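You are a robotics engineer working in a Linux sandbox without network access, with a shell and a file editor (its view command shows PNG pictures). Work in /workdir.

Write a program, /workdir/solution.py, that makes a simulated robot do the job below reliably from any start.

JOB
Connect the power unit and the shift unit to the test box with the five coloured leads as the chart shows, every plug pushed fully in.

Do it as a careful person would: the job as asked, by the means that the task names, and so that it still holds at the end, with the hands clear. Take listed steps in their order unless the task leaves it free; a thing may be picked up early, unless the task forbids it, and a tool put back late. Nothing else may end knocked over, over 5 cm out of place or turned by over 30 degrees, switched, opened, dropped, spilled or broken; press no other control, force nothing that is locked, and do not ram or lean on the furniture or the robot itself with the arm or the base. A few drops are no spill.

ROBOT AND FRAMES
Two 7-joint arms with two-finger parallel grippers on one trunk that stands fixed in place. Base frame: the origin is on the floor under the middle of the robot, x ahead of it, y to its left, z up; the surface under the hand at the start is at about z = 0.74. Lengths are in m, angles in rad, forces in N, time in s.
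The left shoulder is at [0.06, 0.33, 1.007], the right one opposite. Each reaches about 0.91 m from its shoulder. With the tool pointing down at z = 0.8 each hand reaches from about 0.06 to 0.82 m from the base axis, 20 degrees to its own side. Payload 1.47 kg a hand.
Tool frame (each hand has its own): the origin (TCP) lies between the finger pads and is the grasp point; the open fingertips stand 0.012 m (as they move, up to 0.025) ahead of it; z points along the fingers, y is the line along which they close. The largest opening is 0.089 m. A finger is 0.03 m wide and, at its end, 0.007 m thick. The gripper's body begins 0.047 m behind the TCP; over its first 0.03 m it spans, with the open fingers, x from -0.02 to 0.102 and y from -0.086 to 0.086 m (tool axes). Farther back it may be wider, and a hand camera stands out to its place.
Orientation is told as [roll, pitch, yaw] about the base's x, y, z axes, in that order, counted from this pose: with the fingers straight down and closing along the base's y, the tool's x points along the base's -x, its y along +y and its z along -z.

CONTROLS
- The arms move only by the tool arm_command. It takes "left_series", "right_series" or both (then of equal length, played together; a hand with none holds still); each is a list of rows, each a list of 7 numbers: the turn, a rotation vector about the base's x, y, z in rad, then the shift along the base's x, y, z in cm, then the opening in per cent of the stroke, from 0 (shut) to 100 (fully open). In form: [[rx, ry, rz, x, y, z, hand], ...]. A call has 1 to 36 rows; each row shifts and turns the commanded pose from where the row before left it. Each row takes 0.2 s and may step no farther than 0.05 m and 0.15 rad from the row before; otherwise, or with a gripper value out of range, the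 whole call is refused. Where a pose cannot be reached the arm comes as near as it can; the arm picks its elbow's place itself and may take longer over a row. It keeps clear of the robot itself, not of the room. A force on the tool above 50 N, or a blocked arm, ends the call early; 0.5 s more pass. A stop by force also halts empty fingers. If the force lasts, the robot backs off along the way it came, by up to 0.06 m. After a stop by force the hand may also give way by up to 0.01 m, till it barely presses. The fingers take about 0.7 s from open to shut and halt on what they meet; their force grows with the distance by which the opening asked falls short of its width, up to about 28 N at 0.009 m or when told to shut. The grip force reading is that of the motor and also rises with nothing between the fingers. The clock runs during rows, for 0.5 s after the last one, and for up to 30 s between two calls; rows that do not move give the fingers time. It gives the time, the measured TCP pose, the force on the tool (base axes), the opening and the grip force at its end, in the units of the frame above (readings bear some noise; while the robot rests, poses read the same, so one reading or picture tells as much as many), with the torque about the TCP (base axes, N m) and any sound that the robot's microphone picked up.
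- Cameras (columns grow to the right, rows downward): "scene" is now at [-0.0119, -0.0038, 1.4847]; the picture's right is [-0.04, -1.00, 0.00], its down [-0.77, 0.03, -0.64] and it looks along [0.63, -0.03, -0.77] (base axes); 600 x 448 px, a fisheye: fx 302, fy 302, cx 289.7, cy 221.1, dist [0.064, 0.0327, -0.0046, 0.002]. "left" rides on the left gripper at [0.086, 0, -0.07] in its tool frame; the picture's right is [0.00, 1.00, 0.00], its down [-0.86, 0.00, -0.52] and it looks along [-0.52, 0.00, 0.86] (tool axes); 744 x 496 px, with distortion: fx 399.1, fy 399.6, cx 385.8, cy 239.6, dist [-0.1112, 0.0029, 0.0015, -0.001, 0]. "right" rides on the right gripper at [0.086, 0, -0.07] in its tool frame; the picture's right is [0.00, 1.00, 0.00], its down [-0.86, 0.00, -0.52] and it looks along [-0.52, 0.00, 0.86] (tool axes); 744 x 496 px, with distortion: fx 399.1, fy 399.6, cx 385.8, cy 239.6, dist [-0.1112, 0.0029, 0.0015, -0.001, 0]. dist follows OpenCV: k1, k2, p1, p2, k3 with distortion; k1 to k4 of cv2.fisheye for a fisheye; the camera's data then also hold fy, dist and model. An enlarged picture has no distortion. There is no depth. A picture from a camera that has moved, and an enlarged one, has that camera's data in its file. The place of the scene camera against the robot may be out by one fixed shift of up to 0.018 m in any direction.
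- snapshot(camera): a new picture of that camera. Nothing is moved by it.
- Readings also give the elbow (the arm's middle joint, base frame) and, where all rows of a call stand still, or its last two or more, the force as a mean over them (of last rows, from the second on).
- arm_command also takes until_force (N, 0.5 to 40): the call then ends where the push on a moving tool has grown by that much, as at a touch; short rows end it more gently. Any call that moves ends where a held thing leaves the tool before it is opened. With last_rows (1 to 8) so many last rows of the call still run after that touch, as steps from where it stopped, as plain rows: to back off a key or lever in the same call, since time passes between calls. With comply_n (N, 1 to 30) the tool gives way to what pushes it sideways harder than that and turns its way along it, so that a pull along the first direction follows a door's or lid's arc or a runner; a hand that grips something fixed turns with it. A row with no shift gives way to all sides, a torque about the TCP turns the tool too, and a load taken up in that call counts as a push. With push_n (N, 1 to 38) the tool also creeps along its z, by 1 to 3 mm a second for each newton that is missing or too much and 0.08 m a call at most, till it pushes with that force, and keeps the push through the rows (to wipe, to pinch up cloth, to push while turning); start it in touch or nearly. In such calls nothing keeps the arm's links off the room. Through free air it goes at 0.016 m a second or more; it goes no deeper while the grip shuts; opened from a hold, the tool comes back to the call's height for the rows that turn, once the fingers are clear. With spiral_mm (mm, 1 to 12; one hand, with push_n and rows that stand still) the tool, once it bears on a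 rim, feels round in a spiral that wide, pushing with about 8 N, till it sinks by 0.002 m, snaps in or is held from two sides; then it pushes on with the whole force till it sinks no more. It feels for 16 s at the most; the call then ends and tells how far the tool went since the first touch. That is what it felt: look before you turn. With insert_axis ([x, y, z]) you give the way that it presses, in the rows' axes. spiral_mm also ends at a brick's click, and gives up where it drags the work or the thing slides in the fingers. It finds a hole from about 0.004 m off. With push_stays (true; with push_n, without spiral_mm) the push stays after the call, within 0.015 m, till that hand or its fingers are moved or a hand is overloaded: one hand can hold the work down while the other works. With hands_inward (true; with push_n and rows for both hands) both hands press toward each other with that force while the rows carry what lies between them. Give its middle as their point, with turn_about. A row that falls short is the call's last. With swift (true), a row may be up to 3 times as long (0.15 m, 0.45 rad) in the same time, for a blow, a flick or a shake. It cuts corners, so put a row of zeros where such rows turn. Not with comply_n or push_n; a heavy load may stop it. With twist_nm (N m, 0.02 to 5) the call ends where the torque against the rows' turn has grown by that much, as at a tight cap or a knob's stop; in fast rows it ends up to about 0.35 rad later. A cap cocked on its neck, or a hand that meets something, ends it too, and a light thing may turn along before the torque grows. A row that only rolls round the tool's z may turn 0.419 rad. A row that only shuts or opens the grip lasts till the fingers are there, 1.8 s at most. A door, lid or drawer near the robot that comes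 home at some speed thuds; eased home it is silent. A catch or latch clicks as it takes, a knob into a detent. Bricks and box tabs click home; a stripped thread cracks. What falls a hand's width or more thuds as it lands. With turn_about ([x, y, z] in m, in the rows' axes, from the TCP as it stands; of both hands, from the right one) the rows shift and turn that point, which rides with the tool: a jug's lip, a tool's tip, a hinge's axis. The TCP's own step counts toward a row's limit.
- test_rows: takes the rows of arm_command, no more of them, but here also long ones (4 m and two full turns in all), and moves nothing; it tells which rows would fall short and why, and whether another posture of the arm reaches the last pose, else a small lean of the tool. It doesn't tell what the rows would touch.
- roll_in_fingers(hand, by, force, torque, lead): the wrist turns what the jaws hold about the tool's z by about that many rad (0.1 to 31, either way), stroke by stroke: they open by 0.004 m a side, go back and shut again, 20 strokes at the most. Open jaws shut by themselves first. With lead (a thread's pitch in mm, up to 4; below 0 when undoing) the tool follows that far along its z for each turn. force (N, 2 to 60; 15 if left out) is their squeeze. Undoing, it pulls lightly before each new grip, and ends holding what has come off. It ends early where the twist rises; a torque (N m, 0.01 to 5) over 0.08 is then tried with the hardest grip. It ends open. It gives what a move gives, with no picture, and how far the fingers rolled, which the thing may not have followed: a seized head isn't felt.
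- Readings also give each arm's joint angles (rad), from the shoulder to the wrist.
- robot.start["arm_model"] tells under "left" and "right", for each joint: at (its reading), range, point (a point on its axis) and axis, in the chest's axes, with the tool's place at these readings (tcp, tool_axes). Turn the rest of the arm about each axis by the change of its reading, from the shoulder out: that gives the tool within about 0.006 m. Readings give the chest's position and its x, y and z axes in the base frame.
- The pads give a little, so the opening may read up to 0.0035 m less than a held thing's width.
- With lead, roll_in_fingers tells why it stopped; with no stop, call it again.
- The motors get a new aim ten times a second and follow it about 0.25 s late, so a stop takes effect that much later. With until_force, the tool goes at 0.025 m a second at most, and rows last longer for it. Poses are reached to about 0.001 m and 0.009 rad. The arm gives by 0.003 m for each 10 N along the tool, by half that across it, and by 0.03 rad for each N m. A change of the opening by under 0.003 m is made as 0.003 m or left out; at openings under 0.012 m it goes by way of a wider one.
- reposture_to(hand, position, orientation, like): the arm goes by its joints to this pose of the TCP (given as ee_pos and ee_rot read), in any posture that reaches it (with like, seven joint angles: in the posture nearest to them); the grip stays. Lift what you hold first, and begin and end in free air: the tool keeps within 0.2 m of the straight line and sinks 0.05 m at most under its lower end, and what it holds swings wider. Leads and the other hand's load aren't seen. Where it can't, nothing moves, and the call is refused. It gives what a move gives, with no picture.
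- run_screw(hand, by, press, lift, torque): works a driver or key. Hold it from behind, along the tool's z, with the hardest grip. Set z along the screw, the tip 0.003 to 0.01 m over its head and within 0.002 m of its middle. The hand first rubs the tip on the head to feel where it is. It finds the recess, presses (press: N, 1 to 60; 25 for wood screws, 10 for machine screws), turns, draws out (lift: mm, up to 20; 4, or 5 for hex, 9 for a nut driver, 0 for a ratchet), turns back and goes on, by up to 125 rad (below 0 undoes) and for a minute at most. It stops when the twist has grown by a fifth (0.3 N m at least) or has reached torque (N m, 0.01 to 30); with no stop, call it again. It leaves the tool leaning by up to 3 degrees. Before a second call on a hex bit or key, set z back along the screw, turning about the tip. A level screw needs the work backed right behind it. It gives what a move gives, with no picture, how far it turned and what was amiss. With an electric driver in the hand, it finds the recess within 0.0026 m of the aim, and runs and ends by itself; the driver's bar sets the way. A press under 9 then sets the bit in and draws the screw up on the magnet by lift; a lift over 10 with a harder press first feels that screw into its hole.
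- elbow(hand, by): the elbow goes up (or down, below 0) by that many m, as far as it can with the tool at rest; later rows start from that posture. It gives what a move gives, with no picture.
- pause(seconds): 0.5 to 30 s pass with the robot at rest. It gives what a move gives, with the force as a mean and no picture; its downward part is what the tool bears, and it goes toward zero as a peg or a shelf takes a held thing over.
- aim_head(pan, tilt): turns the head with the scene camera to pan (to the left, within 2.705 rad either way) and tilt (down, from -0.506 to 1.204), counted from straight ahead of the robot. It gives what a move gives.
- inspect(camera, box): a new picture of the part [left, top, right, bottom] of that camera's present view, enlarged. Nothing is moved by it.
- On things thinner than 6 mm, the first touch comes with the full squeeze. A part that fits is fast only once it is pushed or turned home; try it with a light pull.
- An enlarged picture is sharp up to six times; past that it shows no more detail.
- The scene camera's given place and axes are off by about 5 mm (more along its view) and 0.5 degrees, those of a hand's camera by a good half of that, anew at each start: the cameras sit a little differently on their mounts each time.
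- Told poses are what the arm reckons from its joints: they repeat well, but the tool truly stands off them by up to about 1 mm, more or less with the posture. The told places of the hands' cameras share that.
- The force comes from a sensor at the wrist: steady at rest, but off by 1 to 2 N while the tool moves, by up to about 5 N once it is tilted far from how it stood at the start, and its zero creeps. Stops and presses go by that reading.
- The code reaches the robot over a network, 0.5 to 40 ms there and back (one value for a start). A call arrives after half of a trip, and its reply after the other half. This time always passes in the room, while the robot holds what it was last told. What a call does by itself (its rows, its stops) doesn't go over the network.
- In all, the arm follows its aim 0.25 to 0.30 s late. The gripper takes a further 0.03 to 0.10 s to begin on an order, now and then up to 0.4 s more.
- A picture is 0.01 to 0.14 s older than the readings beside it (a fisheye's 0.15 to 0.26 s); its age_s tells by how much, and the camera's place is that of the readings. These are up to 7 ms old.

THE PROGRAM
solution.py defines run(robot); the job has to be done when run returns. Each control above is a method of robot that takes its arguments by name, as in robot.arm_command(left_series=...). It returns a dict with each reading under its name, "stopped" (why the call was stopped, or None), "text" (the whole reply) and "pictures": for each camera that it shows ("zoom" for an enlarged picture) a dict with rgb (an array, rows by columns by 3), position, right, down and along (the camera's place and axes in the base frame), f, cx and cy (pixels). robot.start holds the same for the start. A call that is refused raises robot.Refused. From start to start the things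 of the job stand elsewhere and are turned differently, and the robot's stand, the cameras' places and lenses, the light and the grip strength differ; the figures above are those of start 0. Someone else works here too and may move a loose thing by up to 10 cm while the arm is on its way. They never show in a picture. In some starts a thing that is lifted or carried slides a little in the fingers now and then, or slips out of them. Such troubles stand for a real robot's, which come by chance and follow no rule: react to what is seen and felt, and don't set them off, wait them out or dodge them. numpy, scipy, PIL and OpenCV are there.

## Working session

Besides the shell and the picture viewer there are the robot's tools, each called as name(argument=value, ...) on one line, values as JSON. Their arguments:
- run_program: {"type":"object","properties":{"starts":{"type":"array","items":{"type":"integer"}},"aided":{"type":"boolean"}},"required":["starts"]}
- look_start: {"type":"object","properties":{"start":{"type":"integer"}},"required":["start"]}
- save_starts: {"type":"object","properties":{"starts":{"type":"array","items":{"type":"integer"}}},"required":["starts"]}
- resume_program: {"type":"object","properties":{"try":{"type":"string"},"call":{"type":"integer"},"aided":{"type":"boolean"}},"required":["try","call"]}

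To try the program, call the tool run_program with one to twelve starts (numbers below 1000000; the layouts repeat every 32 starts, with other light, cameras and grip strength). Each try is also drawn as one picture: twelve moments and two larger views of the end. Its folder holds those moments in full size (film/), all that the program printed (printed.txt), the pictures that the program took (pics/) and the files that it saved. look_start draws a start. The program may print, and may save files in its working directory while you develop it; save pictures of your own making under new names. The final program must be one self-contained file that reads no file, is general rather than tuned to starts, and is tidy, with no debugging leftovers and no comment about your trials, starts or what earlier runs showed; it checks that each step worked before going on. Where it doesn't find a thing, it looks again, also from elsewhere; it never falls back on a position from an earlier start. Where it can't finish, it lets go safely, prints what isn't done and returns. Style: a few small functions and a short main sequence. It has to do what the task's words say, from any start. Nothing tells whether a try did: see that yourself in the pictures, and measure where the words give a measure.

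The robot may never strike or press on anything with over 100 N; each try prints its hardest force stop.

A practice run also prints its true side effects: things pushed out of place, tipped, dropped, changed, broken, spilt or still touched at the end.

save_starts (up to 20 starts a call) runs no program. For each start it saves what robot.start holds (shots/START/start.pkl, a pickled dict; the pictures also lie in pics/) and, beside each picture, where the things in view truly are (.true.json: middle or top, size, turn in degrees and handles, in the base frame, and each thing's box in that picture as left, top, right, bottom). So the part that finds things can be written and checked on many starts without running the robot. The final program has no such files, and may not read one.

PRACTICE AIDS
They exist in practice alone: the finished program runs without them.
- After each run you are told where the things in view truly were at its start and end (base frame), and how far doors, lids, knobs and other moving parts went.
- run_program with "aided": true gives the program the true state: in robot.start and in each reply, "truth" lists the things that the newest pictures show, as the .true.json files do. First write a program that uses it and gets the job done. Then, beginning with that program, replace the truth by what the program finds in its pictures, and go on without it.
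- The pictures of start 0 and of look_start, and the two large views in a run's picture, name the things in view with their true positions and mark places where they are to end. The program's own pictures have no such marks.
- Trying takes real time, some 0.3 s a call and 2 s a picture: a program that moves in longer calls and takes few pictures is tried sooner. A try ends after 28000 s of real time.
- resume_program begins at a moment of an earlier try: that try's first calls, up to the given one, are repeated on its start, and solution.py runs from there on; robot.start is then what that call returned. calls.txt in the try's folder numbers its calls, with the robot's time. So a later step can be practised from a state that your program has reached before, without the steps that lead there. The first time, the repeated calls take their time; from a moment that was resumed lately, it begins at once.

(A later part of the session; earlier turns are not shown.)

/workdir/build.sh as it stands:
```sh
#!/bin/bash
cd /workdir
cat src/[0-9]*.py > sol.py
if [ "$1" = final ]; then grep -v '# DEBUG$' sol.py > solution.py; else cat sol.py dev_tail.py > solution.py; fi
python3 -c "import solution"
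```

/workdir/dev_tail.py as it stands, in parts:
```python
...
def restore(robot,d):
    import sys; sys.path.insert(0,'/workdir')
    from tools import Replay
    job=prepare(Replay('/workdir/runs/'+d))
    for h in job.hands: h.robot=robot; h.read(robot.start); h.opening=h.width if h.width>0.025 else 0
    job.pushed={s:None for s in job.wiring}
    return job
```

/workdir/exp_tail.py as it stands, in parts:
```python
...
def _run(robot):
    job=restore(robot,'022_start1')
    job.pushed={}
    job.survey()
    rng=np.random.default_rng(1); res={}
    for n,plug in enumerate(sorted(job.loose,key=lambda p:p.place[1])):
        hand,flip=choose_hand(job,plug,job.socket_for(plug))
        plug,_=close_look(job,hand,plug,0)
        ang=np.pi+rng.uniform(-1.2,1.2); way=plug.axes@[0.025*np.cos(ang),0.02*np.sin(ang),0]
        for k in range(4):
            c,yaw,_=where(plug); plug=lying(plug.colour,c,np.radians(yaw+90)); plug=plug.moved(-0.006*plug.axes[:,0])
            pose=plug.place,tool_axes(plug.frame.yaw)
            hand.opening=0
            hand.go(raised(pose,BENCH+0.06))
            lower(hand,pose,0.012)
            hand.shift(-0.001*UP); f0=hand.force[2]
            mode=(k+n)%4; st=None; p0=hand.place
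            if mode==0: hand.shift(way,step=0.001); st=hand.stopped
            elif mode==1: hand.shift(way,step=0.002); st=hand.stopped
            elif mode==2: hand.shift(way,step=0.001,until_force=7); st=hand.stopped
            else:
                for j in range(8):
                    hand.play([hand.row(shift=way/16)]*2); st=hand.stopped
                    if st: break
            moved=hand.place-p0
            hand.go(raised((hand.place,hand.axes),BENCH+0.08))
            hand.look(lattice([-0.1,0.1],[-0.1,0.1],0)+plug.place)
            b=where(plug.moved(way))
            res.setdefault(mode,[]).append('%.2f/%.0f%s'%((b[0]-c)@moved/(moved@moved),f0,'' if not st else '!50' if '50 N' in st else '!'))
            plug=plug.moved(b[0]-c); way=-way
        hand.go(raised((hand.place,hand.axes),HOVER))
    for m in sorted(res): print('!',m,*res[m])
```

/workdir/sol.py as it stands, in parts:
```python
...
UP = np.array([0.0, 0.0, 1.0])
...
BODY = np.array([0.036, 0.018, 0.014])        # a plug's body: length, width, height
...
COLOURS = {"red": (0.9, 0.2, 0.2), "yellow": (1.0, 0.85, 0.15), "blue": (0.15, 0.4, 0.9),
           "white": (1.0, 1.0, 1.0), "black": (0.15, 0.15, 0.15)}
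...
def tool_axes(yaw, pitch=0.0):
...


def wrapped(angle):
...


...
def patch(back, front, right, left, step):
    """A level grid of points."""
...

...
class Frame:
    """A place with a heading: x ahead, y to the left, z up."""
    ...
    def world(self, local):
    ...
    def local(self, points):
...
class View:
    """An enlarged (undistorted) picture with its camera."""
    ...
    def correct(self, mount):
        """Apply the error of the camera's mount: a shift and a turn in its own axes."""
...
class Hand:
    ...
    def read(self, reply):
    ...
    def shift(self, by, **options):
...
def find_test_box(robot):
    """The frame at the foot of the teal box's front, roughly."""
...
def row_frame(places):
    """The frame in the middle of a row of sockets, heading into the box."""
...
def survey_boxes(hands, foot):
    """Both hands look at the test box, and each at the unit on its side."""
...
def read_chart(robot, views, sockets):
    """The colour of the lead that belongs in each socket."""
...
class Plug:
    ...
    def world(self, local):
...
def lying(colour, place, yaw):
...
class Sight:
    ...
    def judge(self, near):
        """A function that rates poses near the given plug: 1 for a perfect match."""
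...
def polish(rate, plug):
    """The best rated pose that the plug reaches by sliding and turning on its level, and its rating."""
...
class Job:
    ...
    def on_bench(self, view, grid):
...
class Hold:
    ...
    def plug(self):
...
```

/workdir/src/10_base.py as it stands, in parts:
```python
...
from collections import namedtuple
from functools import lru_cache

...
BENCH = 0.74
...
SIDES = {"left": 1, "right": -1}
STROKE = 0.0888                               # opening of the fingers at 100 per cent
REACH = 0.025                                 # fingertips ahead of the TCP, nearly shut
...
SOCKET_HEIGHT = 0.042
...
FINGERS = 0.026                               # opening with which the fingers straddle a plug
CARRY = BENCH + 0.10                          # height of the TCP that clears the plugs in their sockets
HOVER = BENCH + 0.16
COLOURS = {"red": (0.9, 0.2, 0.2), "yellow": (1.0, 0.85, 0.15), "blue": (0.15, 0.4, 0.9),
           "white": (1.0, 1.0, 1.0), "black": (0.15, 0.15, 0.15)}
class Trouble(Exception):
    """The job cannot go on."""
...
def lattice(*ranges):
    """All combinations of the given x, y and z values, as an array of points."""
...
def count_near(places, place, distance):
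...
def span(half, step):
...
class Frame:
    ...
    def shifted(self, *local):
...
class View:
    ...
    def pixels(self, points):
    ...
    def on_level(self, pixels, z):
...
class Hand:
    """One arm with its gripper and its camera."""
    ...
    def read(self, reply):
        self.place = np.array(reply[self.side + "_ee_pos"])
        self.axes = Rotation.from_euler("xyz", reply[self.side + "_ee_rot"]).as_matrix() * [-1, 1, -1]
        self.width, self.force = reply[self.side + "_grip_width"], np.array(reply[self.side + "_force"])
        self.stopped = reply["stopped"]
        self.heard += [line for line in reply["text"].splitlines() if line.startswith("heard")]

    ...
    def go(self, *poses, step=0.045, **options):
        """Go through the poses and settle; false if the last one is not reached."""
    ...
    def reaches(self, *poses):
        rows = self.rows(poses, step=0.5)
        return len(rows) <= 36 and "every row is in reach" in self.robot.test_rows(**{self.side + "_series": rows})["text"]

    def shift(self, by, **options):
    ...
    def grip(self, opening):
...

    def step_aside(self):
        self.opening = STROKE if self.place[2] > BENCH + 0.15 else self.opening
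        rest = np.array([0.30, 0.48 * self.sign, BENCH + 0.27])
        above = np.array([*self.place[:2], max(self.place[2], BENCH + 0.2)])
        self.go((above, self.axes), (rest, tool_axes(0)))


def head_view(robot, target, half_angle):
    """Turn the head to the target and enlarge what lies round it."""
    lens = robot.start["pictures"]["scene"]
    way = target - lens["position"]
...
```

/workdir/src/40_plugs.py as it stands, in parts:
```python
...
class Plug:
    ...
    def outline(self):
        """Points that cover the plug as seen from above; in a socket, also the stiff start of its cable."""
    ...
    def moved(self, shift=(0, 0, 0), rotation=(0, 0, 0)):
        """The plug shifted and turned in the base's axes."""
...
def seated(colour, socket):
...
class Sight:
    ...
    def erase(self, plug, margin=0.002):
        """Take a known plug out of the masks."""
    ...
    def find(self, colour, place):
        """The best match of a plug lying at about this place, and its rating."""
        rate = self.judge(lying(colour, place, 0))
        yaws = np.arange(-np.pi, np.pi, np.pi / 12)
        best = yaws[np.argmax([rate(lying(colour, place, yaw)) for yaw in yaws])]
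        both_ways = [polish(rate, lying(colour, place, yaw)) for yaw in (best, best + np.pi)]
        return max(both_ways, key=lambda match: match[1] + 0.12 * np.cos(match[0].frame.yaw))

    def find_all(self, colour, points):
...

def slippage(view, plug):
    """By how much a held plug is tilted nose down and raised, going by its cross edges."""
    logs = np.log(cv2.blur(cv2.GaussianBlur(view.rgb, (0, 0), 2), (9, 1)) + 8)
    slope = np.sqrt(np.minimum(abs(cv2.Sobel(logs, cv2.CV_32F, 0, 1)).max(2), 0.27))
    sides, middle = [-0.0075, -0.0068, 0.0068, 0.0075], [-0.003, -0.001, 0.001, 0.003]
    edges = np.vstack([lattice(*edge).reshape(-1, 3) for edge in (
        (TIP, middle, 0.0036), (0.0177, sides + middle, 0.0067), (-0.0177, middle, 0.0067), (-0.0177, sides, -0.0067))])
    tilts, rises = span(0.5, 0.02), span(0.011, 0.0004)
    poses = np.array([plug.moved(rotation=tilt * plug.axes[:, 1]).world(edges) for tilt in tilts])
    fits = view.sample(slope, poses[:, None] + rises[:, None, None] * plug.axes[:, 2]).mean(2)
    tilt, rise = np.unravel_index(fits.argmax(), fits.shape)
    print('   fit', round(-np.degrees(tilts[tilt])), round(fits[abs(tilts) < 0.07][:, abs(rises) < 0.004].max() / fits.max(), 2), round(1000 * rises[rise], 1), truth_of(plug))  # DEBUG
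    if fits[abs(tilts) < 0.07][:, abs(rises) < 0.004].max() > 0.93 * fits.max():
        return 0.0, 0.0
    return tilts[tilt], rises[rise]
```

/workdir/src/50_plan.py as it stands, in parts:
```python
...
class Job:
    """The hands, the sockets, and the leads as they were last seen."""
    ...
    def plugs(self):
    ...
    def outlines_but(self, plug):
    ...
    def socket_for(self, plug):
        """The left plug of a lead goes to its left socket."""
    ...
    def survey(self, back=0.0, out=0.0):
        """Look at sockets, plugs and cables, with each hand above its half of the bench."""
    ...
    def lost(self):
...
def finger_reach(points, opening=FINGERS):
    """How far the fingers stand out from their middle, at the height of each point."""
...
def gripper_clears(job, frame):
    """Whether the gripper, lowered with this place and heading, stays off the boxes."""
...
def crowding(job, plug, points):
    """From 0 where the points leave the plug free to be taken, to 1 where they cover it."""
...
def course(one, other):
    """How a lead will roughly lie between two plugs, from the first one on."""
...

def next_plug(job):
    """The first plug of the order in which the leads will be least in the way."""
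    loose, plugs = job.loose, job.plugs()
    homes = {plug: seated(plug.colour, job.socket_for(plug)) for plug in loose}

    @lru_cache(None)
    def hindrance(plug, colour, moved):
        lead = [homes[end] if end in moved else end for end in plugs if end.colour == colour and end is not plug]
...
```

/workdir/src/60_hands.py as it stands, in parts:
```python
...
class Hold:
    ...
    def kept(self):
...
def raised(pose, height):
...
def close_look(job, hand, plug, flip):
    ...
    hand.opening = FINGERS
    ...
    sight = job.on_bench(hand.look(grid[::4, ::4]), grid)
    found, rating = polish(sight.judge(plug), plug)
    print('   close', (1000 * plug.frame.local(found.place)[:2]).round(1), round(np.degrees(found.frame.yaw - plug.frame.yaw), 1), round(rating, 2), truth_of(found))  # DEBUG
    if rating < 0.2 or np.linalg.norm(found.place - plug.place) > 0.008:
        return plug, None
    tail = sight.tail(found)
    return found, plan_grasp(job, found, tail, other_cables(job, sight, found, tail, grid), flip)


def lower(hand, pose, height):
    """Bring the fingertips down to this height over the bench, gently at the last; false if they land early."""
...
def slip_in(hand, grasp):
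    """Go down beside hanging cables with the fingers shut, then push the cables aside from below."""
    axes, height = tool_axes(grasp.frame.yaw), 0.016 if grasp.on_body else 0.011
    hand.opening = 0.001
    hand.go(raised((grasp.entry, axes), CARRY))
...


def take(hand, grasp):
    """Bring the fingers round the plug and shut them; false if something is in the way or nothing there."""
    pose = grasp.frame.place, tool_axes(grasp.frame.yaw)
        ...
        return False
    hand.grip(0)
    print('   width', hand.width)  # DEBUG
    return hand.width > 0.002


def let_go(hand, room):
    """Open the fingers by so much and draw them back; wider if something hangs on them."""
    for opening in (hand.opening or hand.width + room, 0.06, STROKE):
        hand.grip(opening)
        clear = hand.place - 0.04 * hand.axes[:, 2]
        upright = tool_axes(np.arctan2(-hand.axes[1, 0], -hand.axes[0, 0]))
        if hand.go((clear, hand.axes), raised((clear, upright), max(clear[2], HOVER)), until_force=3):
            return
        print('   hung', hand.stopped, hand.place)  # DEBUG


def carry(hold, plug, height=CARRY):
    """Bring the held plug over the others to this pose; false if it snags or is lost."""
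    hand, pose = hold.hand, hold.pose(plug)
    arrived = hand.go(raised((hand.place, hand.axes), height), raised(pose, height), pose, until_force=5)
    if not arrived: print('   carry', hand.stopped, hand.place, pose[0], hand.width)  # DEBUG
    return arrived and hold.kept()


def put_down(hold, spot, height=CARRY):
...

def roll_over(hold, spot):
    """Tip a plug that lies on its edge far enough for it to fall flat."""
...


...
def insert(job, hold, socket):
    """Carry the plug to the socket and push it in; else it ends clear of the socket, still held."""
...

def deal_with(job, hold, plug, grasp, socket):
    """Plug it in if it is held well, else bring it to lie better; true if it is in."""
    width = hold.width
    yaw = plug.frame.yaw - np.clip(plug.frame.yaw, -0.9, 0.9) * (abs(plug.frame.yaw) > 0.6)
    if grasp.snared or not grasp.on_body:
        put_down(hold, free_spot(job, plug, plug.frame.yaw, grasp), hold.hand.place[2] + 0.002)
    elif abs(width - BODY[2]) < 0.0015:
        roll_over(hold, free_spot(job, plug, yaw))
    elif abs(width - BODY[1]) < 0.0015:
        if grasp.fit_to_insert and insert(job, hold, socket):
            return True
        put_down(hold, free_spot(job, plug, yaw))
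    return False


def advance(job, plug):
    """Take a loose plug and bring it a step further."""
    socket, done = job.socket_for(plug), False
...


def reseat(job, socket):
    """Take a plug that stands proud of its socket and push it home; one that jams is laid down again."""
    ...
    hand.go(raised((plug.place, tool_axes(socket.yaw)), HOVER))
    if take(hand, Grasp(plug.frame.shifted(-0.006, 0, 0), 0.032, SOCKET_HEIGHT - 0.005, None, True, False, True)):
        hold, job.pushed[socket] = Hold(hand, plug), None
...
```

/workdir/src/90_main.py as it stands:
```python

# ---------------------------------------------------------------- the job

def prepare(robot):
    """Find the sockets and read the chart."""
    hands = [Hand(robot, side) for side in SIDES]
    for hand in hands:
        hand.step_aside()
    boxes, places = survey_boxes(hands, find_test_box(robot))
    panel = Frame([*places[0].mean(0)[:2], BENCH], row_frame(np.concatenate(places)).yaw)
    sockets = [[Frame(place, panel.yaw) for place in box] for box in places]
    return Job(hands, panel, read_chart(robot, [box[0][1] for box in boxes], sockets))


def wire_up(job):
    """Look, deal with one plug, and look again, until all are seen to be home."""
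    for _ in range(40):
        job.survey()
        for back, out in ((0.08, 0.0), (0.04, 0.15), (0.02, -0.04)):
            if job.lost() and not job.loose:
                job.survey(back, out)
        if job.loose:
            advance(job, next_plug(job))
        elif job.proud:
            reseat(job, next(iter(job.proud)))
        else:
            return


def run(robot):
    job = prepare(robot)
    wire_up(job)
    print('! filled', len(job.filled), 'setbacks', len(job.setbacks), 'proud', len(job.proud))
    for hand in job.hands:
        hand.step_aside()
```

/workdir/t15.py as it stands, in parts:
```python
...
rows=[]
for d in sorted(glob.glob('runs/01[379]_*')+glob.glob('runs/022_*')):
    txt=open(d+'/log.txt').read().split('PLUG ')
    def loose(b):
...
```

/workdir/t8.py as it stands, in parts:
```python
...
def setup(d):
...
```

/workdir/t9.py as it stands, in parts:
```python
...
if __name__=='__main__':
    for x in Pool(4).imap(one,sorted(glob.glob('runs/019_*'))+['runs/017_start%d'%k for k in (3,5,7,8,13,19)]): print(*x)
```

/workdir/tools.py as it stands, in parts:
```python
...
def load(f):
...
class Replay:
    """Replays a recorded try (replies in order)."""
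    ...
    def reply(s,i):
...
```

```bash
cd /workdir && python3 - <<'E'
import pickle,numpy as np
np.set_printoptions(precision=3,suppress=True,linewidth=220)
for d in ('026_start1',):
    s,log=pickle.load(open('runs/'+d+'/rec.pkl','rb'))
    for k in [i for i,(n,kw,r) in enumerate(log) if r.get('stopped') and ('50 N' in r['stopped'] or kw.get('until_force')==7)]:
        for n,kw,r in log[k-1:k+1]:
            h='right' if 'right_series' in kw else 'left'
            print(k+1,r['time'],h,len(kw[h+'_series']),np.array(r[h+'_ee_pos']),np.array(r[h+'_ee_rot']),np.array(r[h+'_joint angles']),r[h+'_force'],(r['stopped'] or '')[:70])
        print('   row',np.array(kw[h+'_series'][0]))
E
grep -h "50 N" -B3 runs/022_start14/log.txt | cut -c1-200; grep -l "50 N" runs/*/log.txt
```

```text
24 86.4 right 2 [ 0.388 -0.25   0.778] [-0.004  0.002 -0.546] [ 1.515 -0.084 -1.309  2.717 -0.19   0.456 -2.218] [-3.2, -1.0, 6.8] 
24 92.3 right 26 [ 0.365 -0.237  0.778] [-0.003  0.    -0.545] [ 1.386 -0.178 -1.164  2.775 -0.372  0.468 -2.033] [0.0, 0.2, 0.5] stopped in row 26 (right hand): the force on the tool changed by as mu
   row [ 0.     0.     0.    -0.088  0.048  0.     0.   ]
54 124.0 right 2 [ 0.402 -0.209  0.778] [ 0.     0.002 -0.684] [ 1.557  0.127 -1.178  2.628  0.264  0.478 -2.311] [-2.3, -1.2, 5.7] 
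54 128.1 right 23 [ 0.417 -0.203  0.778] [ 0.002  0.002 -0.682] [ 1.466  0.199 -1.077  2.567  0.368  0.508 -2.388] [-0.6, 0.1, 0.3] stopped in row 19 (right hand): the force on the tool passed its limit
   row [0.    0.    0.    0.087 0.042 0.    0.   ]
109 197.8 right 2 [ 0.369 -0.107  0.778] [-0.002  0.004  0.349] [ 2.525 -0.281 -1.96   2.546 -0.517  0.55  -2.489] [-1.5, -1.2, 3.8] 
109 199.8 right 13 [ 0.378 -0.112  0.778] [0.    0.003 0.351] [ 2.52  -0.298 -1.977  2.529 -0.534  0.56  -2.501] [0.1, 0.1, -0.1] stopped in row 8 (right hand): the force on the tool passed its limit 
   row [ 0.     0.     0.     0.163 -0.089  0.     0.   ]
289 441.1 left 2 [0.398 0.191 0.778] [-0.002  0.002 -0.316] [-1.105  0.506  1.405  2.564 -0.859  0.681 -2.447] [-1.0, 0.9, 3.5] 
289 446.2 left 26 [0.417 0.18  0.778] [-0.002  0.    -0.316] [-0.991  0.536  1.323  2.491 -0.862  0.707 -2.438] [-0.1, 0.2, 0.3] stopped in row 23 (left hand): the force on the tool changed by as muc
   row [ 0.     0.     0.     0.086 -0.049  0.     0.   ]
   down 0.0002 None
   width 0.018
   fit -1 1.0 0.0 truth d=[-13.    0.1  -0.1] dyaw=-180 tilt=90
   carry stopped in row 4 (right hand): the force on the tool passed its limit at 50 N (the readings are from after the stop); the commanded pose is now the measured one [ 0.4089 -0.1722  0.8394] [ 0.
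runs/017_start1/log.txt
runs/022_start14/log.txt
runs/023_start1/log.txt
```

```bash
cd /workdir && python3 - <<'E'
s=open('exp_tail.py').read()
s=s.replace("for k in range(4):","for k in range(6):")
s=s.replace("pose=plug.place,tool_axes(plug.frame.yaw)","mode=(k//2+n)%2; lean=(0.08,-0.08)[mode]; pose=plug.world([-0.012*np.sign(lean)-0.0*lean,0,0]),tool_axes(plug.frame.yaw,lean)")
s=s.replace("hand.shift(-0.001*UP); f0","hand.shift(-0.0006*UP); f0")
a=s.index("            mode=(k+n)%4"); b=s.index("            moved=hand.place-p0")
s=s[:a]+"            p0=hand.place; hand.shift(way,step=0.001,until_force=7); st=hand.stopped\n"+s[b:]
open('exp_tail.py','w').write(s)
E
./build.sh && cat exp_tail.py >> solution.py; python3 -c "
from sol import *
print(tool_axes(0,0.08))"
```

```text
[[-0.99680171  0.         -0.07991469]
 [-0.          1.         -0.        ]
 [ 0.07991469  0.         -0.99680171]]
```

resume_program(try="022_start1", call=40, aided=true)

```text
start 1: the program ran to its end; ended at 732 s after 414 calls; force stops 1, the hardest at 50 N; side effects: none; picture: runs/027_start1/film.png
truly, at the start (base frame, m): red lead middle [0.33, 0.372, 0.743]; red plug middle [0.442, 0.321, 0.747], turned -128.0 degrees; red plug middle [0.408, 0.276, 0.747], turned -128.0 degrees; yellow lead middle [0.296, 0.19, 0.743]; yellow plug middle [0.418, 0.177, 0.747], turned -109.0 degrees; yellow plug middle [0.399, 0.124, 0.747], turned -109.0 degrees; blue lead middle [0.282, 0.014, 0.743]; blue plug middle [0.406, 0.014, 0.747], turned -77.0 degrees; blue plug middle [0.393, 0.068, 0.747], turned -77.0 degrees; white lead middle [0.267, -0.114, 0.744]; white plug middle [0.39, -0.117, 0.748], turned -78.0 degrees; white plug middle [0.379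, -0.062, 0.747], turned -80.0 degrees; black lead middle [0.304, -0.166, 0.744]; black plug middle [0.392, -0.252, 0.747], turned -120.0 degrees; black plug middle [0.422, -0.204, 0.747], turned -122.0 degrees
truly, at the end (base frame, m): red lead middle [0.333, 0.394, 0.743]; red plug middle [0.44, 0.32, 0.747], turned -134.0 degrees; red plug middle [0.373, 0.28, 0.747], turned -143.0 degrees; yellow lead middle [0.265, 0.177, 0.743]; yellow plug middle [0.379, 0.216, 0.747], turned -90.0 degrees; yellow plug middle [0.388, 0.126, 0.747], turned -103.0 degrees; blue lead middle [0.289, 0.01, 0.743]; blue plug middle [0.409, 0.012, 0.747], turned -75.0 degrees; blue plug middle [0.398, 0.074, 0.747], turned -72.0 degrees; white lead middle [0.274, -0.114, 0.744]; white plug middle [0.394, -0.113, 0.747], turned -78.0 degrees; white plug middle [0.389, -0.075, 0.747], turned -85.0 degrees; black lead middle [0.292, -0.163, 0.744]; black plug middle [0.381, -0.249, 0.747], turned -123.0 degrees; black plug middle [0.397, -0.216, 0.747], turned -132.0 degrees
! 0 0.73/0 0.99/5! 0.83/0 0.84/5! 0.88/4 0.71/5! 0.84/4 0.77/0 0.86/3 0.98/3 0.70/3 0.98/3 0.77/3 1.00/2 0.95/3 0.95/2 0.98/3 1.00/3 1.03/0 0.95/-0 0.98/2 0.98/3 0.68/0 0.71/4! 0.98/3 0.92/0! 0.70/3 0.85/0! 0.97/3 1.01/3
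! 1 0.61/4 0.85/0 0.97/3 0.91/4 1.00/3 0.90/4! 0.83/4 0.91/3 0.75/3 0.58/3! 0.94/2 1.01/3 0.97/0 0.97/2 0.76/3 0.93/3 0.98/3 0.97/0 0.97/0 0.91/3 0.99/3 0.77/0! 0.72/4 0.81/4! 0.51/3 0.63/3! 0.96/3 0.94/0 0.98/3 1.02/3
```

```bash
cd /workdir && cat t8.py t14.py
```

```text
# offline: survey + planning on recorded pictures
import sys,time,re,io,contextlib
from tools import *
import solution as S
from solution import *
np.set_printoptions(precision=3,suppress=True,linewidth=200)
class T: truth=None; n=0
S.REC=T
def setup(d):
    r=rep(d); r.i=0; job=prepare(r); job.pushed={s:None for s in job.wiring}; return r,job
def feed(job,r,n):
    ks=sorted(r.file)
    a,b=[(a,b) for a,b in zip(ks,ks[1:]) if b==a+1 and r.log[a][1]['camera']=='left' and r.log[b][1]['camera']=='right' and b<n][-1]
    T.truth=(r.log[a][2].get('truth') or [])+(r.log[b][2].get('truth') or [])
    for h,i in zip(job.hands,(a,b)):
        h.go=lambda *a,**k:True
        h.look=lambda p,i=i,h=h:View(r.reply(i)['pictures']['zoom']).correct(h.mount)
    job.survey()
def closeup(job,r,n,plug):
    i=min(k for k in r.file if k>=n); h=job.hands[r.log[i][1]['camera']=='right']
    h.look=lambda p:View(r.reply(i)['pictures']['zoom']).correct(h.mount)
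    return close_look(job,h,plug,0)
def case(d,n):
    r,job=setup(d); t=time.time()
    with contextlib.redirect_stdout(io.StringIO()): feed(job,r,n); nx=next_plug(job)
    m=re.search(r'PLUG (\w+) \w+ \[(.*?)\] .* %d '%n,open('runs/%s/log.txt'%d).read()); at=np.array(m[2].split(),float)
    print(d,n,len(job.filled),len(job.loose),'next',nx.colour,job.panel.local(nx.place)[:2])
    p=min([p for p in job.loose if p.colour==m[1]],key=lambda p:np.linalg.norm(job.panel.local(p.place)[:2]-at))
    p,g=closeup(job,r,n,p)
    if g: print('   spot',1000*(free_spot(job,p,p.frame.yaw,g if g.snared or not g.on_body else None).place-p.place)[:2],round(time.time()-t,1))
if __name__=='__main__':
    for a in sys.argv[1:]: d,n=a.split(':'); case(d,int(n))
# survey detections vs truth over many recorded surveys: margin between right and flipped hypotheses
from t8 import *
from multiprocessing import Pool
def one(d):
    r,job=setup(d); out=[]; txt=open('runs/%s/log.txt'%d).read(); seen=set()
    for n in [int(m) for m in re.findall(r'PLUG \w+ \w+ \[.*-> \S+ (\d+)',txt)]:
        ks=sorted(r.file)
        a,b=[(a,b) for a,b in zip(ks,ks[1:]) if b==a+1 and r.log[a][1]['camera']=='left' and r.log[b][1]['camera']=='right' and b<n][-1]
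        truth=[t for t in r.log[a][2]['truth']+r.log[b][2]['truth'] if t['name'].endswith('plug')]
        key=tuple(sorted({(t['name'],round(t['centre'][0]*200),round(t['centre'][1]*200)) for t in truth}))
        if key in seen: continue
        seen.add(key)
        job.pushed={s:0 for s in job.wiring if any(np.linalg.norm(s.place-t['centre'])<0.02 for t in truth)}; job.filled=set()
        with contextlib.redirect_stdout(io.StringIO()): feed(job,r,n)
        loose={(t['name'].split()[0],*t['centre'],t['yaw']) for t in truth if t['centre'][2]<0.77}
        for c,x,y,z,yaw in loose:
            P=[p for p in job.loose if p.colour==c and np.linalg.norm(p.world([.006,0,0])[:2]-[x,y])<0.016]
            if not P: out.append((d,n,c,'missed',job.panel.local(np.array([x,y,z]))[:2].round(3).tolist())); continue
            e=P[0].frame.local(np.array([x,y,z]))[:2]-[.006,0]; dy=np.degrees(wrapped(np.radians(yaw+90)-P[0].frame.yaw))
            if np.linalg.norm(e)>0.005 or 10<abs(dy)<170: out.append((d,n,c,(1000*e).round().tolist(),round(dy)))
            else: out.append(None)
    return out
if __name__=='__main__':
    R=sum(Pool(6).map(one,[d[5:] for d in sorted(glob.glob('runs/%s_*'%sys.argv[1])) if 'PLUG' in open(d+'/log.txt').read()]),[])
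    print(len(R)); [print(*x) for x in R if x]
```

```bash
cd /workdir && ./build.sh && cat > t16.py <<'E'
# close looks and surveys: rating of the true direction minus that of the reversed one
from t8 import *
from multiprocessing import Pool
def one(d):
    r,job=setup(d); out=[]; txt=open('runs/%s/log.txt'%d).read(); seen=set(); ks=sorted(r.file)
    for m in re.finditer(r'PLUG (\w+) (\w+) \[(.*?)\].*-> \S+ (\d+)',txt):
        n=int(m[4]); at=job.panel.world([*np.array(m[3].split(),float),0]); h=job.hands[m[2]=='right']
        c=min(k for k in ks if k>=n)
        a,b=[(a,b) for a,b in zip(ks,ks[1:]) if b==a+1 and r.log[a][1]['camera']=='left' and r.log[b][1]['camera']=='right' and b<n][-1]
        truth=[t for t in r.log[c][2]['truth'] if t['name'].endswith('plug')]
        T_=[t for t in truth if t['name']==m[1]+' plug' and np.linalg.norm(t['centre'][:2]-at[:2])<0.025]
        if not T_: continue
        t=T_[0]; key=(m[1],round(t['centre'][0]*200),round(t['centre'][1]*200))
        if key in seen: continue
        seen.add(key); yaw=np.radians(t['yaw']+90); p=lying(m[1],Frame(t['centre'],yaw).world([-0.006,0,0]),yaw)
        job.filled={s for s in job.wiring if any(np.linalg.norm(s.place-t['centre'])<0.02 for t in truth)}
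        res=[]
        for i in (c,a if job.panel.local(p.place)[1]>0 else b):
            hh=job.hands[r.log[i][1]['camera']=='right']
            grid=p.frame.world(patch(-0.16,0.07,-0.08,0.08,0.0015)-BODY[2]/2*UP)
            s=job.on_bench(View(r.reply(i)['pictures']['zoom']).correct(hh.mount),grid); rate=s.judge(p)
            res+=[polish(rate,p)[1],polish(rate,lying(m[1],p.place,yaw+np.pi))[1]]
        out.append((d,n,m[1],round(np.degrees(wrapped(yaw))),t.get('tilt'),*np.round(res,2)))
    return out
if __name__=='__main__':
    R=sum(Pool(6).map(one,[d[5:] for d in sorted(glob.glob('runs/022_*')+glob.glob('runs/019_*')+glob.glob('runs/017_*')) if 'PLUG' in open(d+'/log.txt').read()]),[])
    print(len(R))
    for c in COLOURS:
        A=np.array([x[5:] for x in R if x[2]==c]); print(c,len(A),np.percentile(A[:,0]-A[:,1],[0,5,50]),np.percentile(A[:,2]-A[:,3],[0,5,50]))
    for x in R:
        if min(x[5]-x[6],x[7]-x[8])<0.03 or abs(x[3])>90: print(*x)
E
python3 t16.py 2>&1 | tail -40
```

```text
351
red 60 [0.17 0.19 0.22] [0.15 0.15 0.18]
yellow 52 [0.07  0.185 0.22 ] [0.07 0.15 0.19]
blue 72 [-0.26 -0.23  0.22] [-0.2   -0.175  0.17 ]
white 96 [-0.21  0.    0.2 ] [-0.78  -0.015  0.18 ]
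black 71 [-0.15  0.07  0.16] [-0.03   0.065  0.12 ]
017_start1 307 black -26 90 0.7 0.69 0.65 0.63
017_start1 402 black 32 89 0.33 0.35 0.5 0.43
017_start1 418 black 15 90 0.72 0.67 0.59 0.59
017_start8 89 blue -99 90 0.37 0.52 0.6 0.38
017_start8 216 blue -176 91 0.74 0.93 0.76 0.85
017_start8 232 blue -175 92 0.73 0.99 0.64 0.84
017_start8 295 blue -99 83 0.68 0.92 0.61 0.81
017_start8 313 blue -105 81 0.66 0.89 0.57 0.76
017_start8 331 blue -116 81 0.66 0.89 0.57 0.74
017_start8 347 blue -108 85 0.69 0.94 0.57 0.75
022_start1 268 black 11 75 0.21 0.36 0.32 0.35
022_start1 392 white 157 55 0.22 0.3 0.52 0.6
022_start14 115 white -160 96 0.31 0.38 -0.25 -0.13
022_start14 133 white 153 90 0.8 0.67 0.71 0.56
022_start14 157 white 111 90 0.71 0.69 0.71 0.61
022_start14 181 white 123 68 0.74 0.68 0.41 0.4
022_start14 225 white 124 71 0.74 0.7 0.45 0.41
022_start14 242 white 136 65 0.74 0.68 0.37 0.33
022_start14 414 white 139 71 0.29 0.5 0.34 0.29
022_start14 435 white 139 67 0.63 0.56 0.37 0.34
022_start14 474 white 138 70 0.62 0.55 0.41 0.37
022_start14 516 white 138 65 0.56 0.55 0.14 0.15
022_start14 538 white -177 83 0.55 0.54 0.3 0.33
022_start14 558 white -151 81 0.69 0.69 0.64 0.64
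022_start14 613 white -162 74 0.57 0.56 0.35 0.38
022_start14 635 white 111 72 0.28 0.28 0.42 0.42
022_start14 666 white 106 76 0.3 0.3 -0.33 0.45
022_start14 729 white 111 78 0.05 0.2 0.43 0.43
022_start14 746 white 121 78 0.28 0.28 0.48 -0.13
```

```bash
cd /workdir && cp -r src src_v3 && python3 - <<'E'
import re
def sub(f,a,b):
    s=open(f).read(); assert s.count(a)==1,(f,a,s.count(a)); open(f,'w').write(s.replace(a,b))
B='src/10_base.py'
sub(B,'from functools import lru_cache','from contextlib import suppress\nfrom functools import lru_cache')
sub(B,'CARRY = BENCH','SHUT = 0.001                                  # opening of shut fingers that hold nothing\nCARRY = BENCH')
sub(B,'COLOURS = {','ELBOW_OUT = [0.75, -1.2, -0.8, 2.4, -0.75, 1.75, -2.85]   # joint angles of either arm at rest beside the trunk\nCOLOURS = {')
sub(B,'''        self.stopped = reply["stopped"]
''','''        self.elbow, self.stopped = reply[self.side + "_elbow"], reply["stopped"]
''')
sub(B,'''        return len(rows) <= 36 and "every row is in reach" in self.robot.test_rows(**{self.side + "_series": rows})["text"]
''','''        series = {self.side + "_series": rows}
        return len(rows) <= 36 and "every row is in reach" in self.robot.test_rows(**series)["text"]
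''')
sub(B,'''    def step_aside(self):
''','''    def step_aside(self):
        """Go to rest beside the trunk, with the elbow out."""
''')
sub(B,'''(rest, tool_axes(0)))
''','''(rest, tool_axes(0)))
        if self.elbow[1] * self.sign < 0.4:
            with suppress(self.robot.Refused):
                self.read(self.robot.reposture_to(
                    hand=self.side, position=rest.tolist(), orientation=[0, 0, 0], like=ELBOW_OUT))
''')
P='src/40_plugs.py'
sub(P,'''        best = yaws[np.argmax([rate(lying(colour, place, yaw)) for yaw in yaws])]
        both_ways = [polish(rate, lying(colour, place, yaw)) for yaw in (best, best + np.pi)]
        return max(both_ways, key=lambda match: match[1] + 0.12 * np.cos(match[0].frame.yaw))
''','''        return either_way(rate, max((lying(colour, place, yaw) for yaw in yaws), key=rate))
''')
sub(P,'''def slippage(''','''def either_way(rate, plug):
    """The better match of the plug and of the plug turned round, and its rating."""
    matches = [polish(rate, plug.moved(rotation=angle * UP)) for angle in (0, np.pi)]
    return max(matches, key=lambda match: match[1] + 0.025 * np.cos(match[0].frame.yaw))


def slippage(''')
L='src/50_plan.py'
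s=open(L).read()
a=s.index('def next_plug(job):')
s=s[:a]+'''def drawn_along(plug, mate, home):
    """Where the springy lead will roughly bring a plug when its mate is carried home."""
    side = np.sign(plug.place[1] - mate.place[1])
    ahead, across = (home.place - mate.place)[:2] * [1, side]
    shift = [0.35 * ahead + 0.12 * across, side * 0.2 * (ahead + across), 0]
    return plug.moved(shift, side * (2 * ahead - 4 * across) * UP)


def next_plug(job):
    """The first plug of the order in which the leads will be least in the way."""
    homes = {plug: seated(plug.colour, job.socket_for(plug)) for plug in job.loose}

    @lru_cache(None)
    def lead(colour, moved):
        """The poses of a lead's plugs once those given have gone home, and the points that it then covers."""
        ends = {end: homes[end] if end in moved else end for end in job.plugs() if end.colour == colour}
        for end in ends if len(moved) == 1 else ():
            if end in homes and end not in moved:
                ends[end] = drawn_along(end, *moved, homes[next(iter(moved))])
        poses = list(ends.values())
        cable = [course(*poses), course(*poses[::-1])] if moved and len(poses) == 2 else [job.cables[colour]]
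        return ends, np.vstack([pose.outline() for pose in poses] + cable)

    @lru_cache(None)
    def hindrance(plug, own_moved, colour, moved):
        pose, (ends, points) = lead(plug.colour, own_moved)[0][plug], lead(colour, moved)
        waiting = [end for end in ends if end in homes and end not in moved]
        if colour != plug.colour:
            return crowding(job, pose, points) + 0.1 * (len(waiting) == 1)
        cost = 0.1 * (not gripper_clears(job, pose.frame.shifted(-0.017, 0, 0)))
        for end, mate in ends.items():
            if end is not plug:
                cost += crowding(job, pose, mate.outline() if end in waiting else course(mate, pose))
        return cost + np.linalg.norm(homes[plug].place - plug.place) * (len(waiting) == 2) * FIRST

    @lru_cache(None)
    def effort(moved):
        options, parts = [], {colour: frozenset(end for end in moved if end.colour == colour) for colour in COLOURS}
        for k, plug in enumerate(job.loose):
            if plug not in moved:
                cost = sum(hindrance(plug, parts[plug.colour], *part) for part in parts.items())
                cost += 0 if moved else 0.15 * count_near(job.setbacks, plug.place, 0.012) ** 2
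                options.append((cost + effort(moved | {plug})[0], k))
        return min(options, default=(0.0, None))

    print('   effort', effort(frozenset()))  # DEBUG
    return job.loose[effort(frozenset())[1]]


# ---------------------------------------------------------------- where to take it

# A grasp's use: "insert" or "lift" by the body, "drag" by the tail, or "slide" with shut fingers on its top.
Grasp = namedtuple("Grasp", "use frame opening height entry")


def other_cables(job, sight, plug, tail, grid):
    """Points of all cables near a plug but its own tail."""
    others = [colour for colour in COLOURS if colour != plug.colour]
    seen = np.vstack([job.cable(sight, colour, grid) for colour in others])
    over = plug.frame.local(sight.view.on_level(sight.view.pixels(seen), BENCH + BODY[2]))
    on_top = seen[(abs(over[:, :2]) < [0.016, 0.007]).all(1)]
    sight.erase(plug, 0.001)
    own = sight.cable(plug.colour, grid + 0.004 * UP)
    own = own[cdist(own[:, :2], [frame.place[:2] for frame in tail]).min(1) > 0.006]
    return np.vstack([own, on_top] + [job.cable(sight, colour, grid) for colour in others])


def above(points, height):
    return points[points[:, 2] > BENCH + height]


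def under_fingers(points, frame, opening, margin=0.0):
    along, aside, _ = abs(frame.local(points)).T
    return points[(along < 0.0165 + margin) & (aside < finger_reach(points, opening) + margin)]


def way_in(job, frame, solid, cables):
    """The nearest place where the shut fingers get down between hanging cables to slide to the frame, or None."""
    hanging, high = above(cables, 0.012), above(solid, 0.018)
    shifts = lattice(span(0.036, 0.006), span(0.036, 0.006), 0).reshape(-1, 3)
    for shift in sorted(shifts, key=np.linalg.norm):
        entry = frame.shifted(*shift)
        if len(under_fingers(hanging, entry, 0, 0.003)) < 2 and gripper_clears(job, entry):
            if not any(len(under_fingers(high, frame.shifted(*part * shift), 0, 0.001)) for part in (0.33, 0.67, 1)):
                return entry.place
    return None


def candidates(plug, tail, flip):
    """Grasps of a plug, each with what it costs where nothing is in the way."""
    def at(along, aside, turned=0.0):
        return Frame(plug.world([along, aside, 0]), plug.frame.yaw + flip + turned)

    for along in np.arange(-0.025, 0.026, 0.004):
        use = "insert" if -0.02 < along <= 0 and not flip else "lift"
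        for aside in (0, -0.002, 0.002) if along < 0.02 else ():
            cost = 800 * abs(along + 0.005) + 4000 * abs(aside) + 60 * (use == "lift")
            yield cost, Grasp(use, at(along, aside), FINGERS, 0.002, None)
        for aside, turned in lattice([0, -0.005, 0.005], [0, -wrapped(plug.frame.yaw + flip)]).reshape(-1, 2):
            cost = 95 + 400 * abs(along) + 1000 * abs(aside) + 5 * abs(turned)
            yield cost, Grasp("slide", at(along, aside, turned), SHUT, 0.016, None)
    for k, frame in enumerate(tail[2:]):
        yield 75 + 1.5 * k, Grasp("drag", Frame(frame.place, frame.yaw + flip), 0.016, 0.0003, None)


def rate_grasp(job, plug, grasp, solid, cables):
    """What the cables add to the cost of a grasp, and the grasp as adapted to them."""
    frame, cost = grasp.frame, 40 * count_near(job.misses, grasp.frame.place, 0.005)
    points = under_fingers(cables, frame, grasp.opening)
    high = points[:, 2] > BENCH + (0.014 if grasp.use == "drag" else 0.019)
    if high.sum() > 3 and (entry := way_in(job, frame, solid, cables)) is not None:
        cost += 5 + 400 * np.linalg.norm(entry - frame.place)
        grasp, points = grasp._replace(entry=entry), points[~high]
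    raised_up = (points[:, 2] > BENCH + 0.009) | (abs(plug.frame.local(points))[:, :2] < [0.017, 0.008]).all(1)
    between = abs(frame.local(points)[:, 1]) < grasp.opening / 2 + 0.003
    if grasp.use == "slide":
        return cost + raised_up.sum(), grasp
    if grasp.use == "drag":
        cost += 0.5 * min(len(under_fingers(cables, frame, grasp.opening, 0.008)), 100)
    elif len(points) > 3:
        grasp = grasp._replace(height=0.0055)
    caught = (between & (raised_up | (grasp.use == "drag"))).sum()
    return cost + 300 * (caught > 3) + caught + (0.1 + 0.3 * raised_up).sum(), grasp


def plan_grasp(job, plug, tail, cables, flip):
    """The cheapest grasp that has room, or None."""
    solid, least, best = job.outlines_but(plug), 300, None
    for cost, grasp in sorted(candidates(plug, tail, flip), key=lambda candidate: candidate[0]):
        blocked = len(under_fingers(solid, grasp.frame, grasp.opening)) or not gripper_clears(job, grasp.frame)
        if cost < least and not blocked:
            more, grasp = rate_grasp(job, plug, grasp, solid, cables)
            least, best = (cost + more, grasp) if cost + more < least else (least, best)
    print('   grasp', best and (round(least), *(1000 * plug.frame.local(best.frame.place)[:2]).round().tolist(), best.entry is not None and (1000 * best.frame.local(best.entry)[:2]).round().tolist(), 'ok' if best.use == 'insert' else best.use), len(tail))  # DEBUG
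    return best


def drag_cost(job, plug, grasp, shift, solid, hanging):
    """What speaks against moving the plug by this shift without lifting it."""
    frames = [Frame(grasp.frame.place + part * shift, grasp.frame.yaw) for part in (0.25, 0.5, 0.75, 1)]
    blocked = any(len(under_fingers(solid, frame, 0)) or not gripper_clears(job, frame) for frame in frames)
    way, tail = np.linalg.norm(shift), grasp.frame.place - plug.place
    slack = grasp.use == "drag" and shift @ tail < 0.4 * way * np.linalg.norm(tail)
    met = sum(len(under_fingers(hanging, frame, 0)) for frame in frames)
    return 3 * (blocked or slack or way < 0.02) + 0.005 * met + 2 * way


def free_spot(job, plug, yaw, grasp=None):
    """A place nearby where the plug can be taken more easily; with a grasp, one to which that drags it."""
    solid = job.outlines_but(plug)
    cables = np.vstack([points for colour, points in job.cables.items() if colour != plug.colour])
    mates = [other.place for other in job.plugs() if other.colour == plug.colour] + [plug.place]
    options = []
    for shift in lattice(span(0.1, 0.0125), span(0.1, 0.0125), 0).reshape(-1, 3):
        spot = lying(plug.colour, plug.place + shift, yaw)
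        depth = -job.panel.local(spot.place)[0]
        if 0.05 < depth < 0.22 and cdist([spot.place], mates).max() < 0.3:
            cost = crowding(job, spot, solid) + crowding(job, spot, cables)
            cost += 2 * np.linalg.norm(shift) + 4 * max(depth - 0.14, 0)
            cost += not gripper_clears(job, spot.frame.shifted(0.005, 0, 0))
            cost += drag_cost(job, plug, grasp, shift, solid, above(cables, 0.012)) if grasp else 0
            options.append((cost, spot))
    return min(options, key=lambda option: option[0], default=(0, plug))[1]
'''.replace(' * FIRST','')
open(L,'w').write(s)
H='src/60_hands.py'
sub(H,'''    found, rating = polish(sight.judge(plug), plug)
''','''    found, rating = either_way(sight.judge(plug), plug)
''')
sub(H,'''    tail = sight.tail(found)
''','''    tail, flip = sight.tail(found), np.pi * (np.cos(plug.frame.yaw + flip - found.frame.yaw) < 0)
''')
sub(H,'''0.016 if grasp.on_body else 0.011
    hand.opening = 0.001''','''0.011 if grasp.use == "drag" else 0.016
    hand.opening = SHUT''')
sub(H,'''    """Bring the fingers round the plug and shut them; false if something is in the way or nothing there."""''','''    """Shut the fingers round the plug, or press them on it; false if something is in the way or nothing there."""''')
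sub(H,'''    hand.grip(0)
    print('   width\'''','''    if grasp.use == "slide":
        hand.shift(-0.006 * UP, step=0.002, until_force=3)
        print('   press', round(hand.place[2] - BENCH - REACH, 4), hand.stopped is not None)  # DEBUG
        return bool(hand.stopped) and hand.shift(-0.001 * UP)
    hand.grip(0)
    print('   width\'''')
s=open(H).read()
a=s.index('def let_go('); b=s.index('def carry(')
s=s[:a]+'''def let_go(hand, room):
    """Open the fingers by so much and draw them back; what hangs on them is given slack, or more room."""
    hand.grip(hand.opening or hand.width + room)
    for _ in range(6):
        clear = hand.place - 0.04 * hand.axes[:, 2]
        upright = tool_axes(np.arctan2(-hand.axes[1, 0], -hand.axes[0, 0]))
        hand.go((clear, hand.axes), raised((clear, upright), max(clear[2], HOVER)), until_force=3)
        if not hand.stopped:
            return
        print('   hung', hand.force, hand.place)  # DEBUG
        pull = hand.force * [1, 1, 0]
        if np.linalg.norm(pull) > 1.5:
            hand.shift(0.02 * pull / np.linalg.norm(pull), step=0.004, until_force=5)
        else:
            hand.grip(min(hand.opening + 0.02, STROKE))
    raise Trouble(f"a lead hangs on the {hand.side} hand")


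'''+s[b:]
a=s.index('def deal_with('); b=s.index('def advance(')
s=s[:a]+'''def deal_with(job, hold, plug, grasp, socket):
    """Plug it in if it is held well, else bring it to lie better; true if it is in."""
    yaw = plug.frame.yaw - np.clip(plug.frame.yaw, -0.9, 0.9) * (abs(plug.frame.yaw) > 0.6)
    if grasp.use in ("drag", "slide"):
        shift = free_spot(job, plug, plug.frame.yaw, grasp).place - plug.place
        hold.hand.shift(shift + 0.002 * UP * (grasp.use == "drag"), step=0.001, until_force=5)
        print('   shove', (1000 * shift[:2]).round(), (1000 * (hold.plug().place - plug.place)[:2]).round(), (hold.hand.stopped or '')[30:70])  # DEBUG
    elif abs(hold.width - BODY[2]) < 0.0015:
        roll_over(hold, free_spot(job, plug, yaw))
    elif abs(hold.width - BODY[1]) < 0.0015:
        if grasp.use == "insert" and insert(job, hold, socket):
            return True
        put_down(hold, free_spot(job, plug, yaw))
    return False


'''+s[b:]
open(H,'w').write(s)
sub(H,'if grasp.on_body else 0\n','if grasp.use in ("insert", "lift") else 0\n')
sub(H,'Grasp(plug.frame.shifted(-0.006, 0, 0), 0.032, SOCKET_HEIGHT - 0.005, None, True, False, True)','Grasp("insert", plug.frame.shifted(-0.006, 0, 0), 0.032, SOCKET_HEIGHT - 0.005, None)')
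s=open(H).read()
a=s.index('def carry('); b=s.index('def roll_over(')
s=s[:a]+'''def carry(hold, plug):
    """Bring the held plug over the others to this pose; false if it snags or is lost."""
    hand, pose = hold.hand, hold.pose(plug)
    arrived = hand.go(raised((hand.place, hand.axes), CARRY), raised(pose, CARRY), pose, until_force=5)
    if not arrived: print('   carry', hand.stopped, hand.place, pose[0], hand.width)  # DEBUG
    return arrived and hold.kept()


def put_down(hold, spot):
    """Lay the plug down at the spot, or short of it if something holds it back."""
    hand, level = hold.hand, hold.pose(spot)[0][2]
    print('   park', spot.place[:2], round(np.degrees(spot.frame.yaw)))  # DEBUG
    if hold.kept() and not carry(hold, spot) and hold.kept() and hand.place[2] > level + 0.015:
        hand.go(raised((hand.place, hand.axes), level), until_force=3.5)


'''+s[b:]
open(H,'w').write(s)
open('src/90_main.py','w').write('''
# ---------------------------------------------------------------- the job

def prepare(robot, hands):
    """Find the sockets and read the chart."""
    for hand in hands:
        hand.step_aside()
    boxes, places = survey_boxes(hands, find_test_box(robot))
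    panel = Frame([*places[0].mean(0)[:2], BENCH], row_frame(np.concatenate(places)).yaw)
    sockets = [[Frame(place, panel.yaw) for place in box] for box in places]
    return Job(hands, panel, read_chart(robot, [box[0][1] for box in boxes], sockets))


def look_round(job):
    """Survey the bench; from other places too while plugs are missing."""
    job.survey()
    for back, out in ((0.08, 0.0), (0.04, 0.15), (0.02, -0.04)):
        if job.lost() and not job.loose:
            job.survey(back, out)


def wire_up(job):
    """Look, deal with one plug, and look again, until all are seen to be home."""
    look_round(job)
    for _ in range(50):
        if job.loose:
            advance(job, next_plug(job))
        elif job.proud:
            reseat(job, next(iter(job.proud)))
        else:
            break
        look_round(job)
    print('! filled', len(job.filled), 'setbacks', len(job.setbacks), 'proud', len(job.proud))  # DEBUG
    undone = [colour for socket, colour in job.wiring.items() if socket not in job.filled or socket in job.proud]
    if undone:
        raise Trouble("these plugs are not fully in: " + ", ".join(undone))


def withdraw(hand):
    """Set down what the hand still holds and take it clear."""
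    with suppress(Trouble, hand.robot.Refused):
        if hand.opening == 0:
            lower(hand, (hand.place, hand.axes), 0.002)
        if hand.place[2] < HOVER - 0.01:
            let_go(hand, 0.02)
        hand.step_aside()


def run(robot):
    hands = [Hand(robot, side) for side in SIDES]
    try:
        wire_up(prepare(robot, hands))
        print("All five leads are connected as the chart shows.")
    except (Trouble, robot.Refused) as trouble:
        print("Not done:", trouble)
        print("! Not done:", trouble)  # DEBUG
    for hand in hands:
        withdraw(hand)
''')
sub('dev_tail.py',"job=prepare(Replay('/workdir/runs/'+d))","r=Replay('/workdir/runs/'+d); job=prepare(r,[Hand(r,s) for s in SIDES])")
sub('t8.py',"job=prepare(r);","job=prepare(r,[Hand(r,s) for s in SIDES]);")
sub('t8.py',"g if g.snared or not g.on_body else None","g if g.use in ('drag','slide') else None")
E
./build.sh && python3 t8.py 022_start14:45 022_start14:85 022_start14:100 022_start14:133 022_start1:45 022_start1:66 022_start1:86 022_start1:105 022_start1:122 022_start1:214 2>&1 | cut -c1-150
```

```text
022_start14 45 0 10 next black [-0.065 -0.198]
   close [-0.4  0.4] -0.4 0.85 truth d=[-0.5  0.8  0. ] dyaw=-0 tilt=90
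   grasp (0, -5.0, 0.0, False, 'ok') 14
   spot [0. 0.] 0.9
022_start14 85 2 8 next black [-0.052 -0.167]
   close [ 0.1 -0.5] 0.1 0.85 truth d=[-0.4 -0.   0. ] dyaw=-0 tilt=88
   grasp (99, 7.0, -0.0, False, 'slide') 14
   spot [  0. -25.] 0.8
022_start14 100 2 8 next white [-0.037 -0.08 ]
   close [ 2.9 -1.2] 175.4 0.86 truth d=[-0.2  0.7  0. ] dyaw=0 tilt=90
   grasp (92, -91.0, 11.0, False, 'drag') 16
   spot [-62.5   0. ] 0.8
022_start14 133 2 8 next white [-0.158 -0.053]
   close [-0.8  0.2] 0.8 0.81 truth d=[3.2 0.8 0. ] dyaw=0 tilt=90
   grasp (1, -5.0, 0.0, False, 'ok') 8
   spot [ 12.5 -12.5] 0.8
022_start1 45 0 10 next yellow [-0.064  0.178]
   close [ 0.3 -0.4] -0.5 0.86 truth d=[0.3 0.6 0. ] dyaw=-0 tilt=90
   grasp (0, -5.0, 0.0, False, 'ok') 15
   spot [0. 0.] 0.9
Traceback (most recent call last):
  File "/workdir/t8.py", line 32, in <module>
    for a in sys.argv[1:]: d,n=a.split(':'); case(d,int(n))
                                             ~~~~^^^^^^^^^^
  File "/workdir/t8.py", line 26, in case
    m=re.search(r'PLUG (\w+) \w+ \[(.*?)\] .* %d '%n,open('runs/%s/log.txt'%d).read()); at=np.array(m[2].split(),float)
                                                                                                    ~^^^
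TypeError: 'NoneType' object is not subscriptable
```

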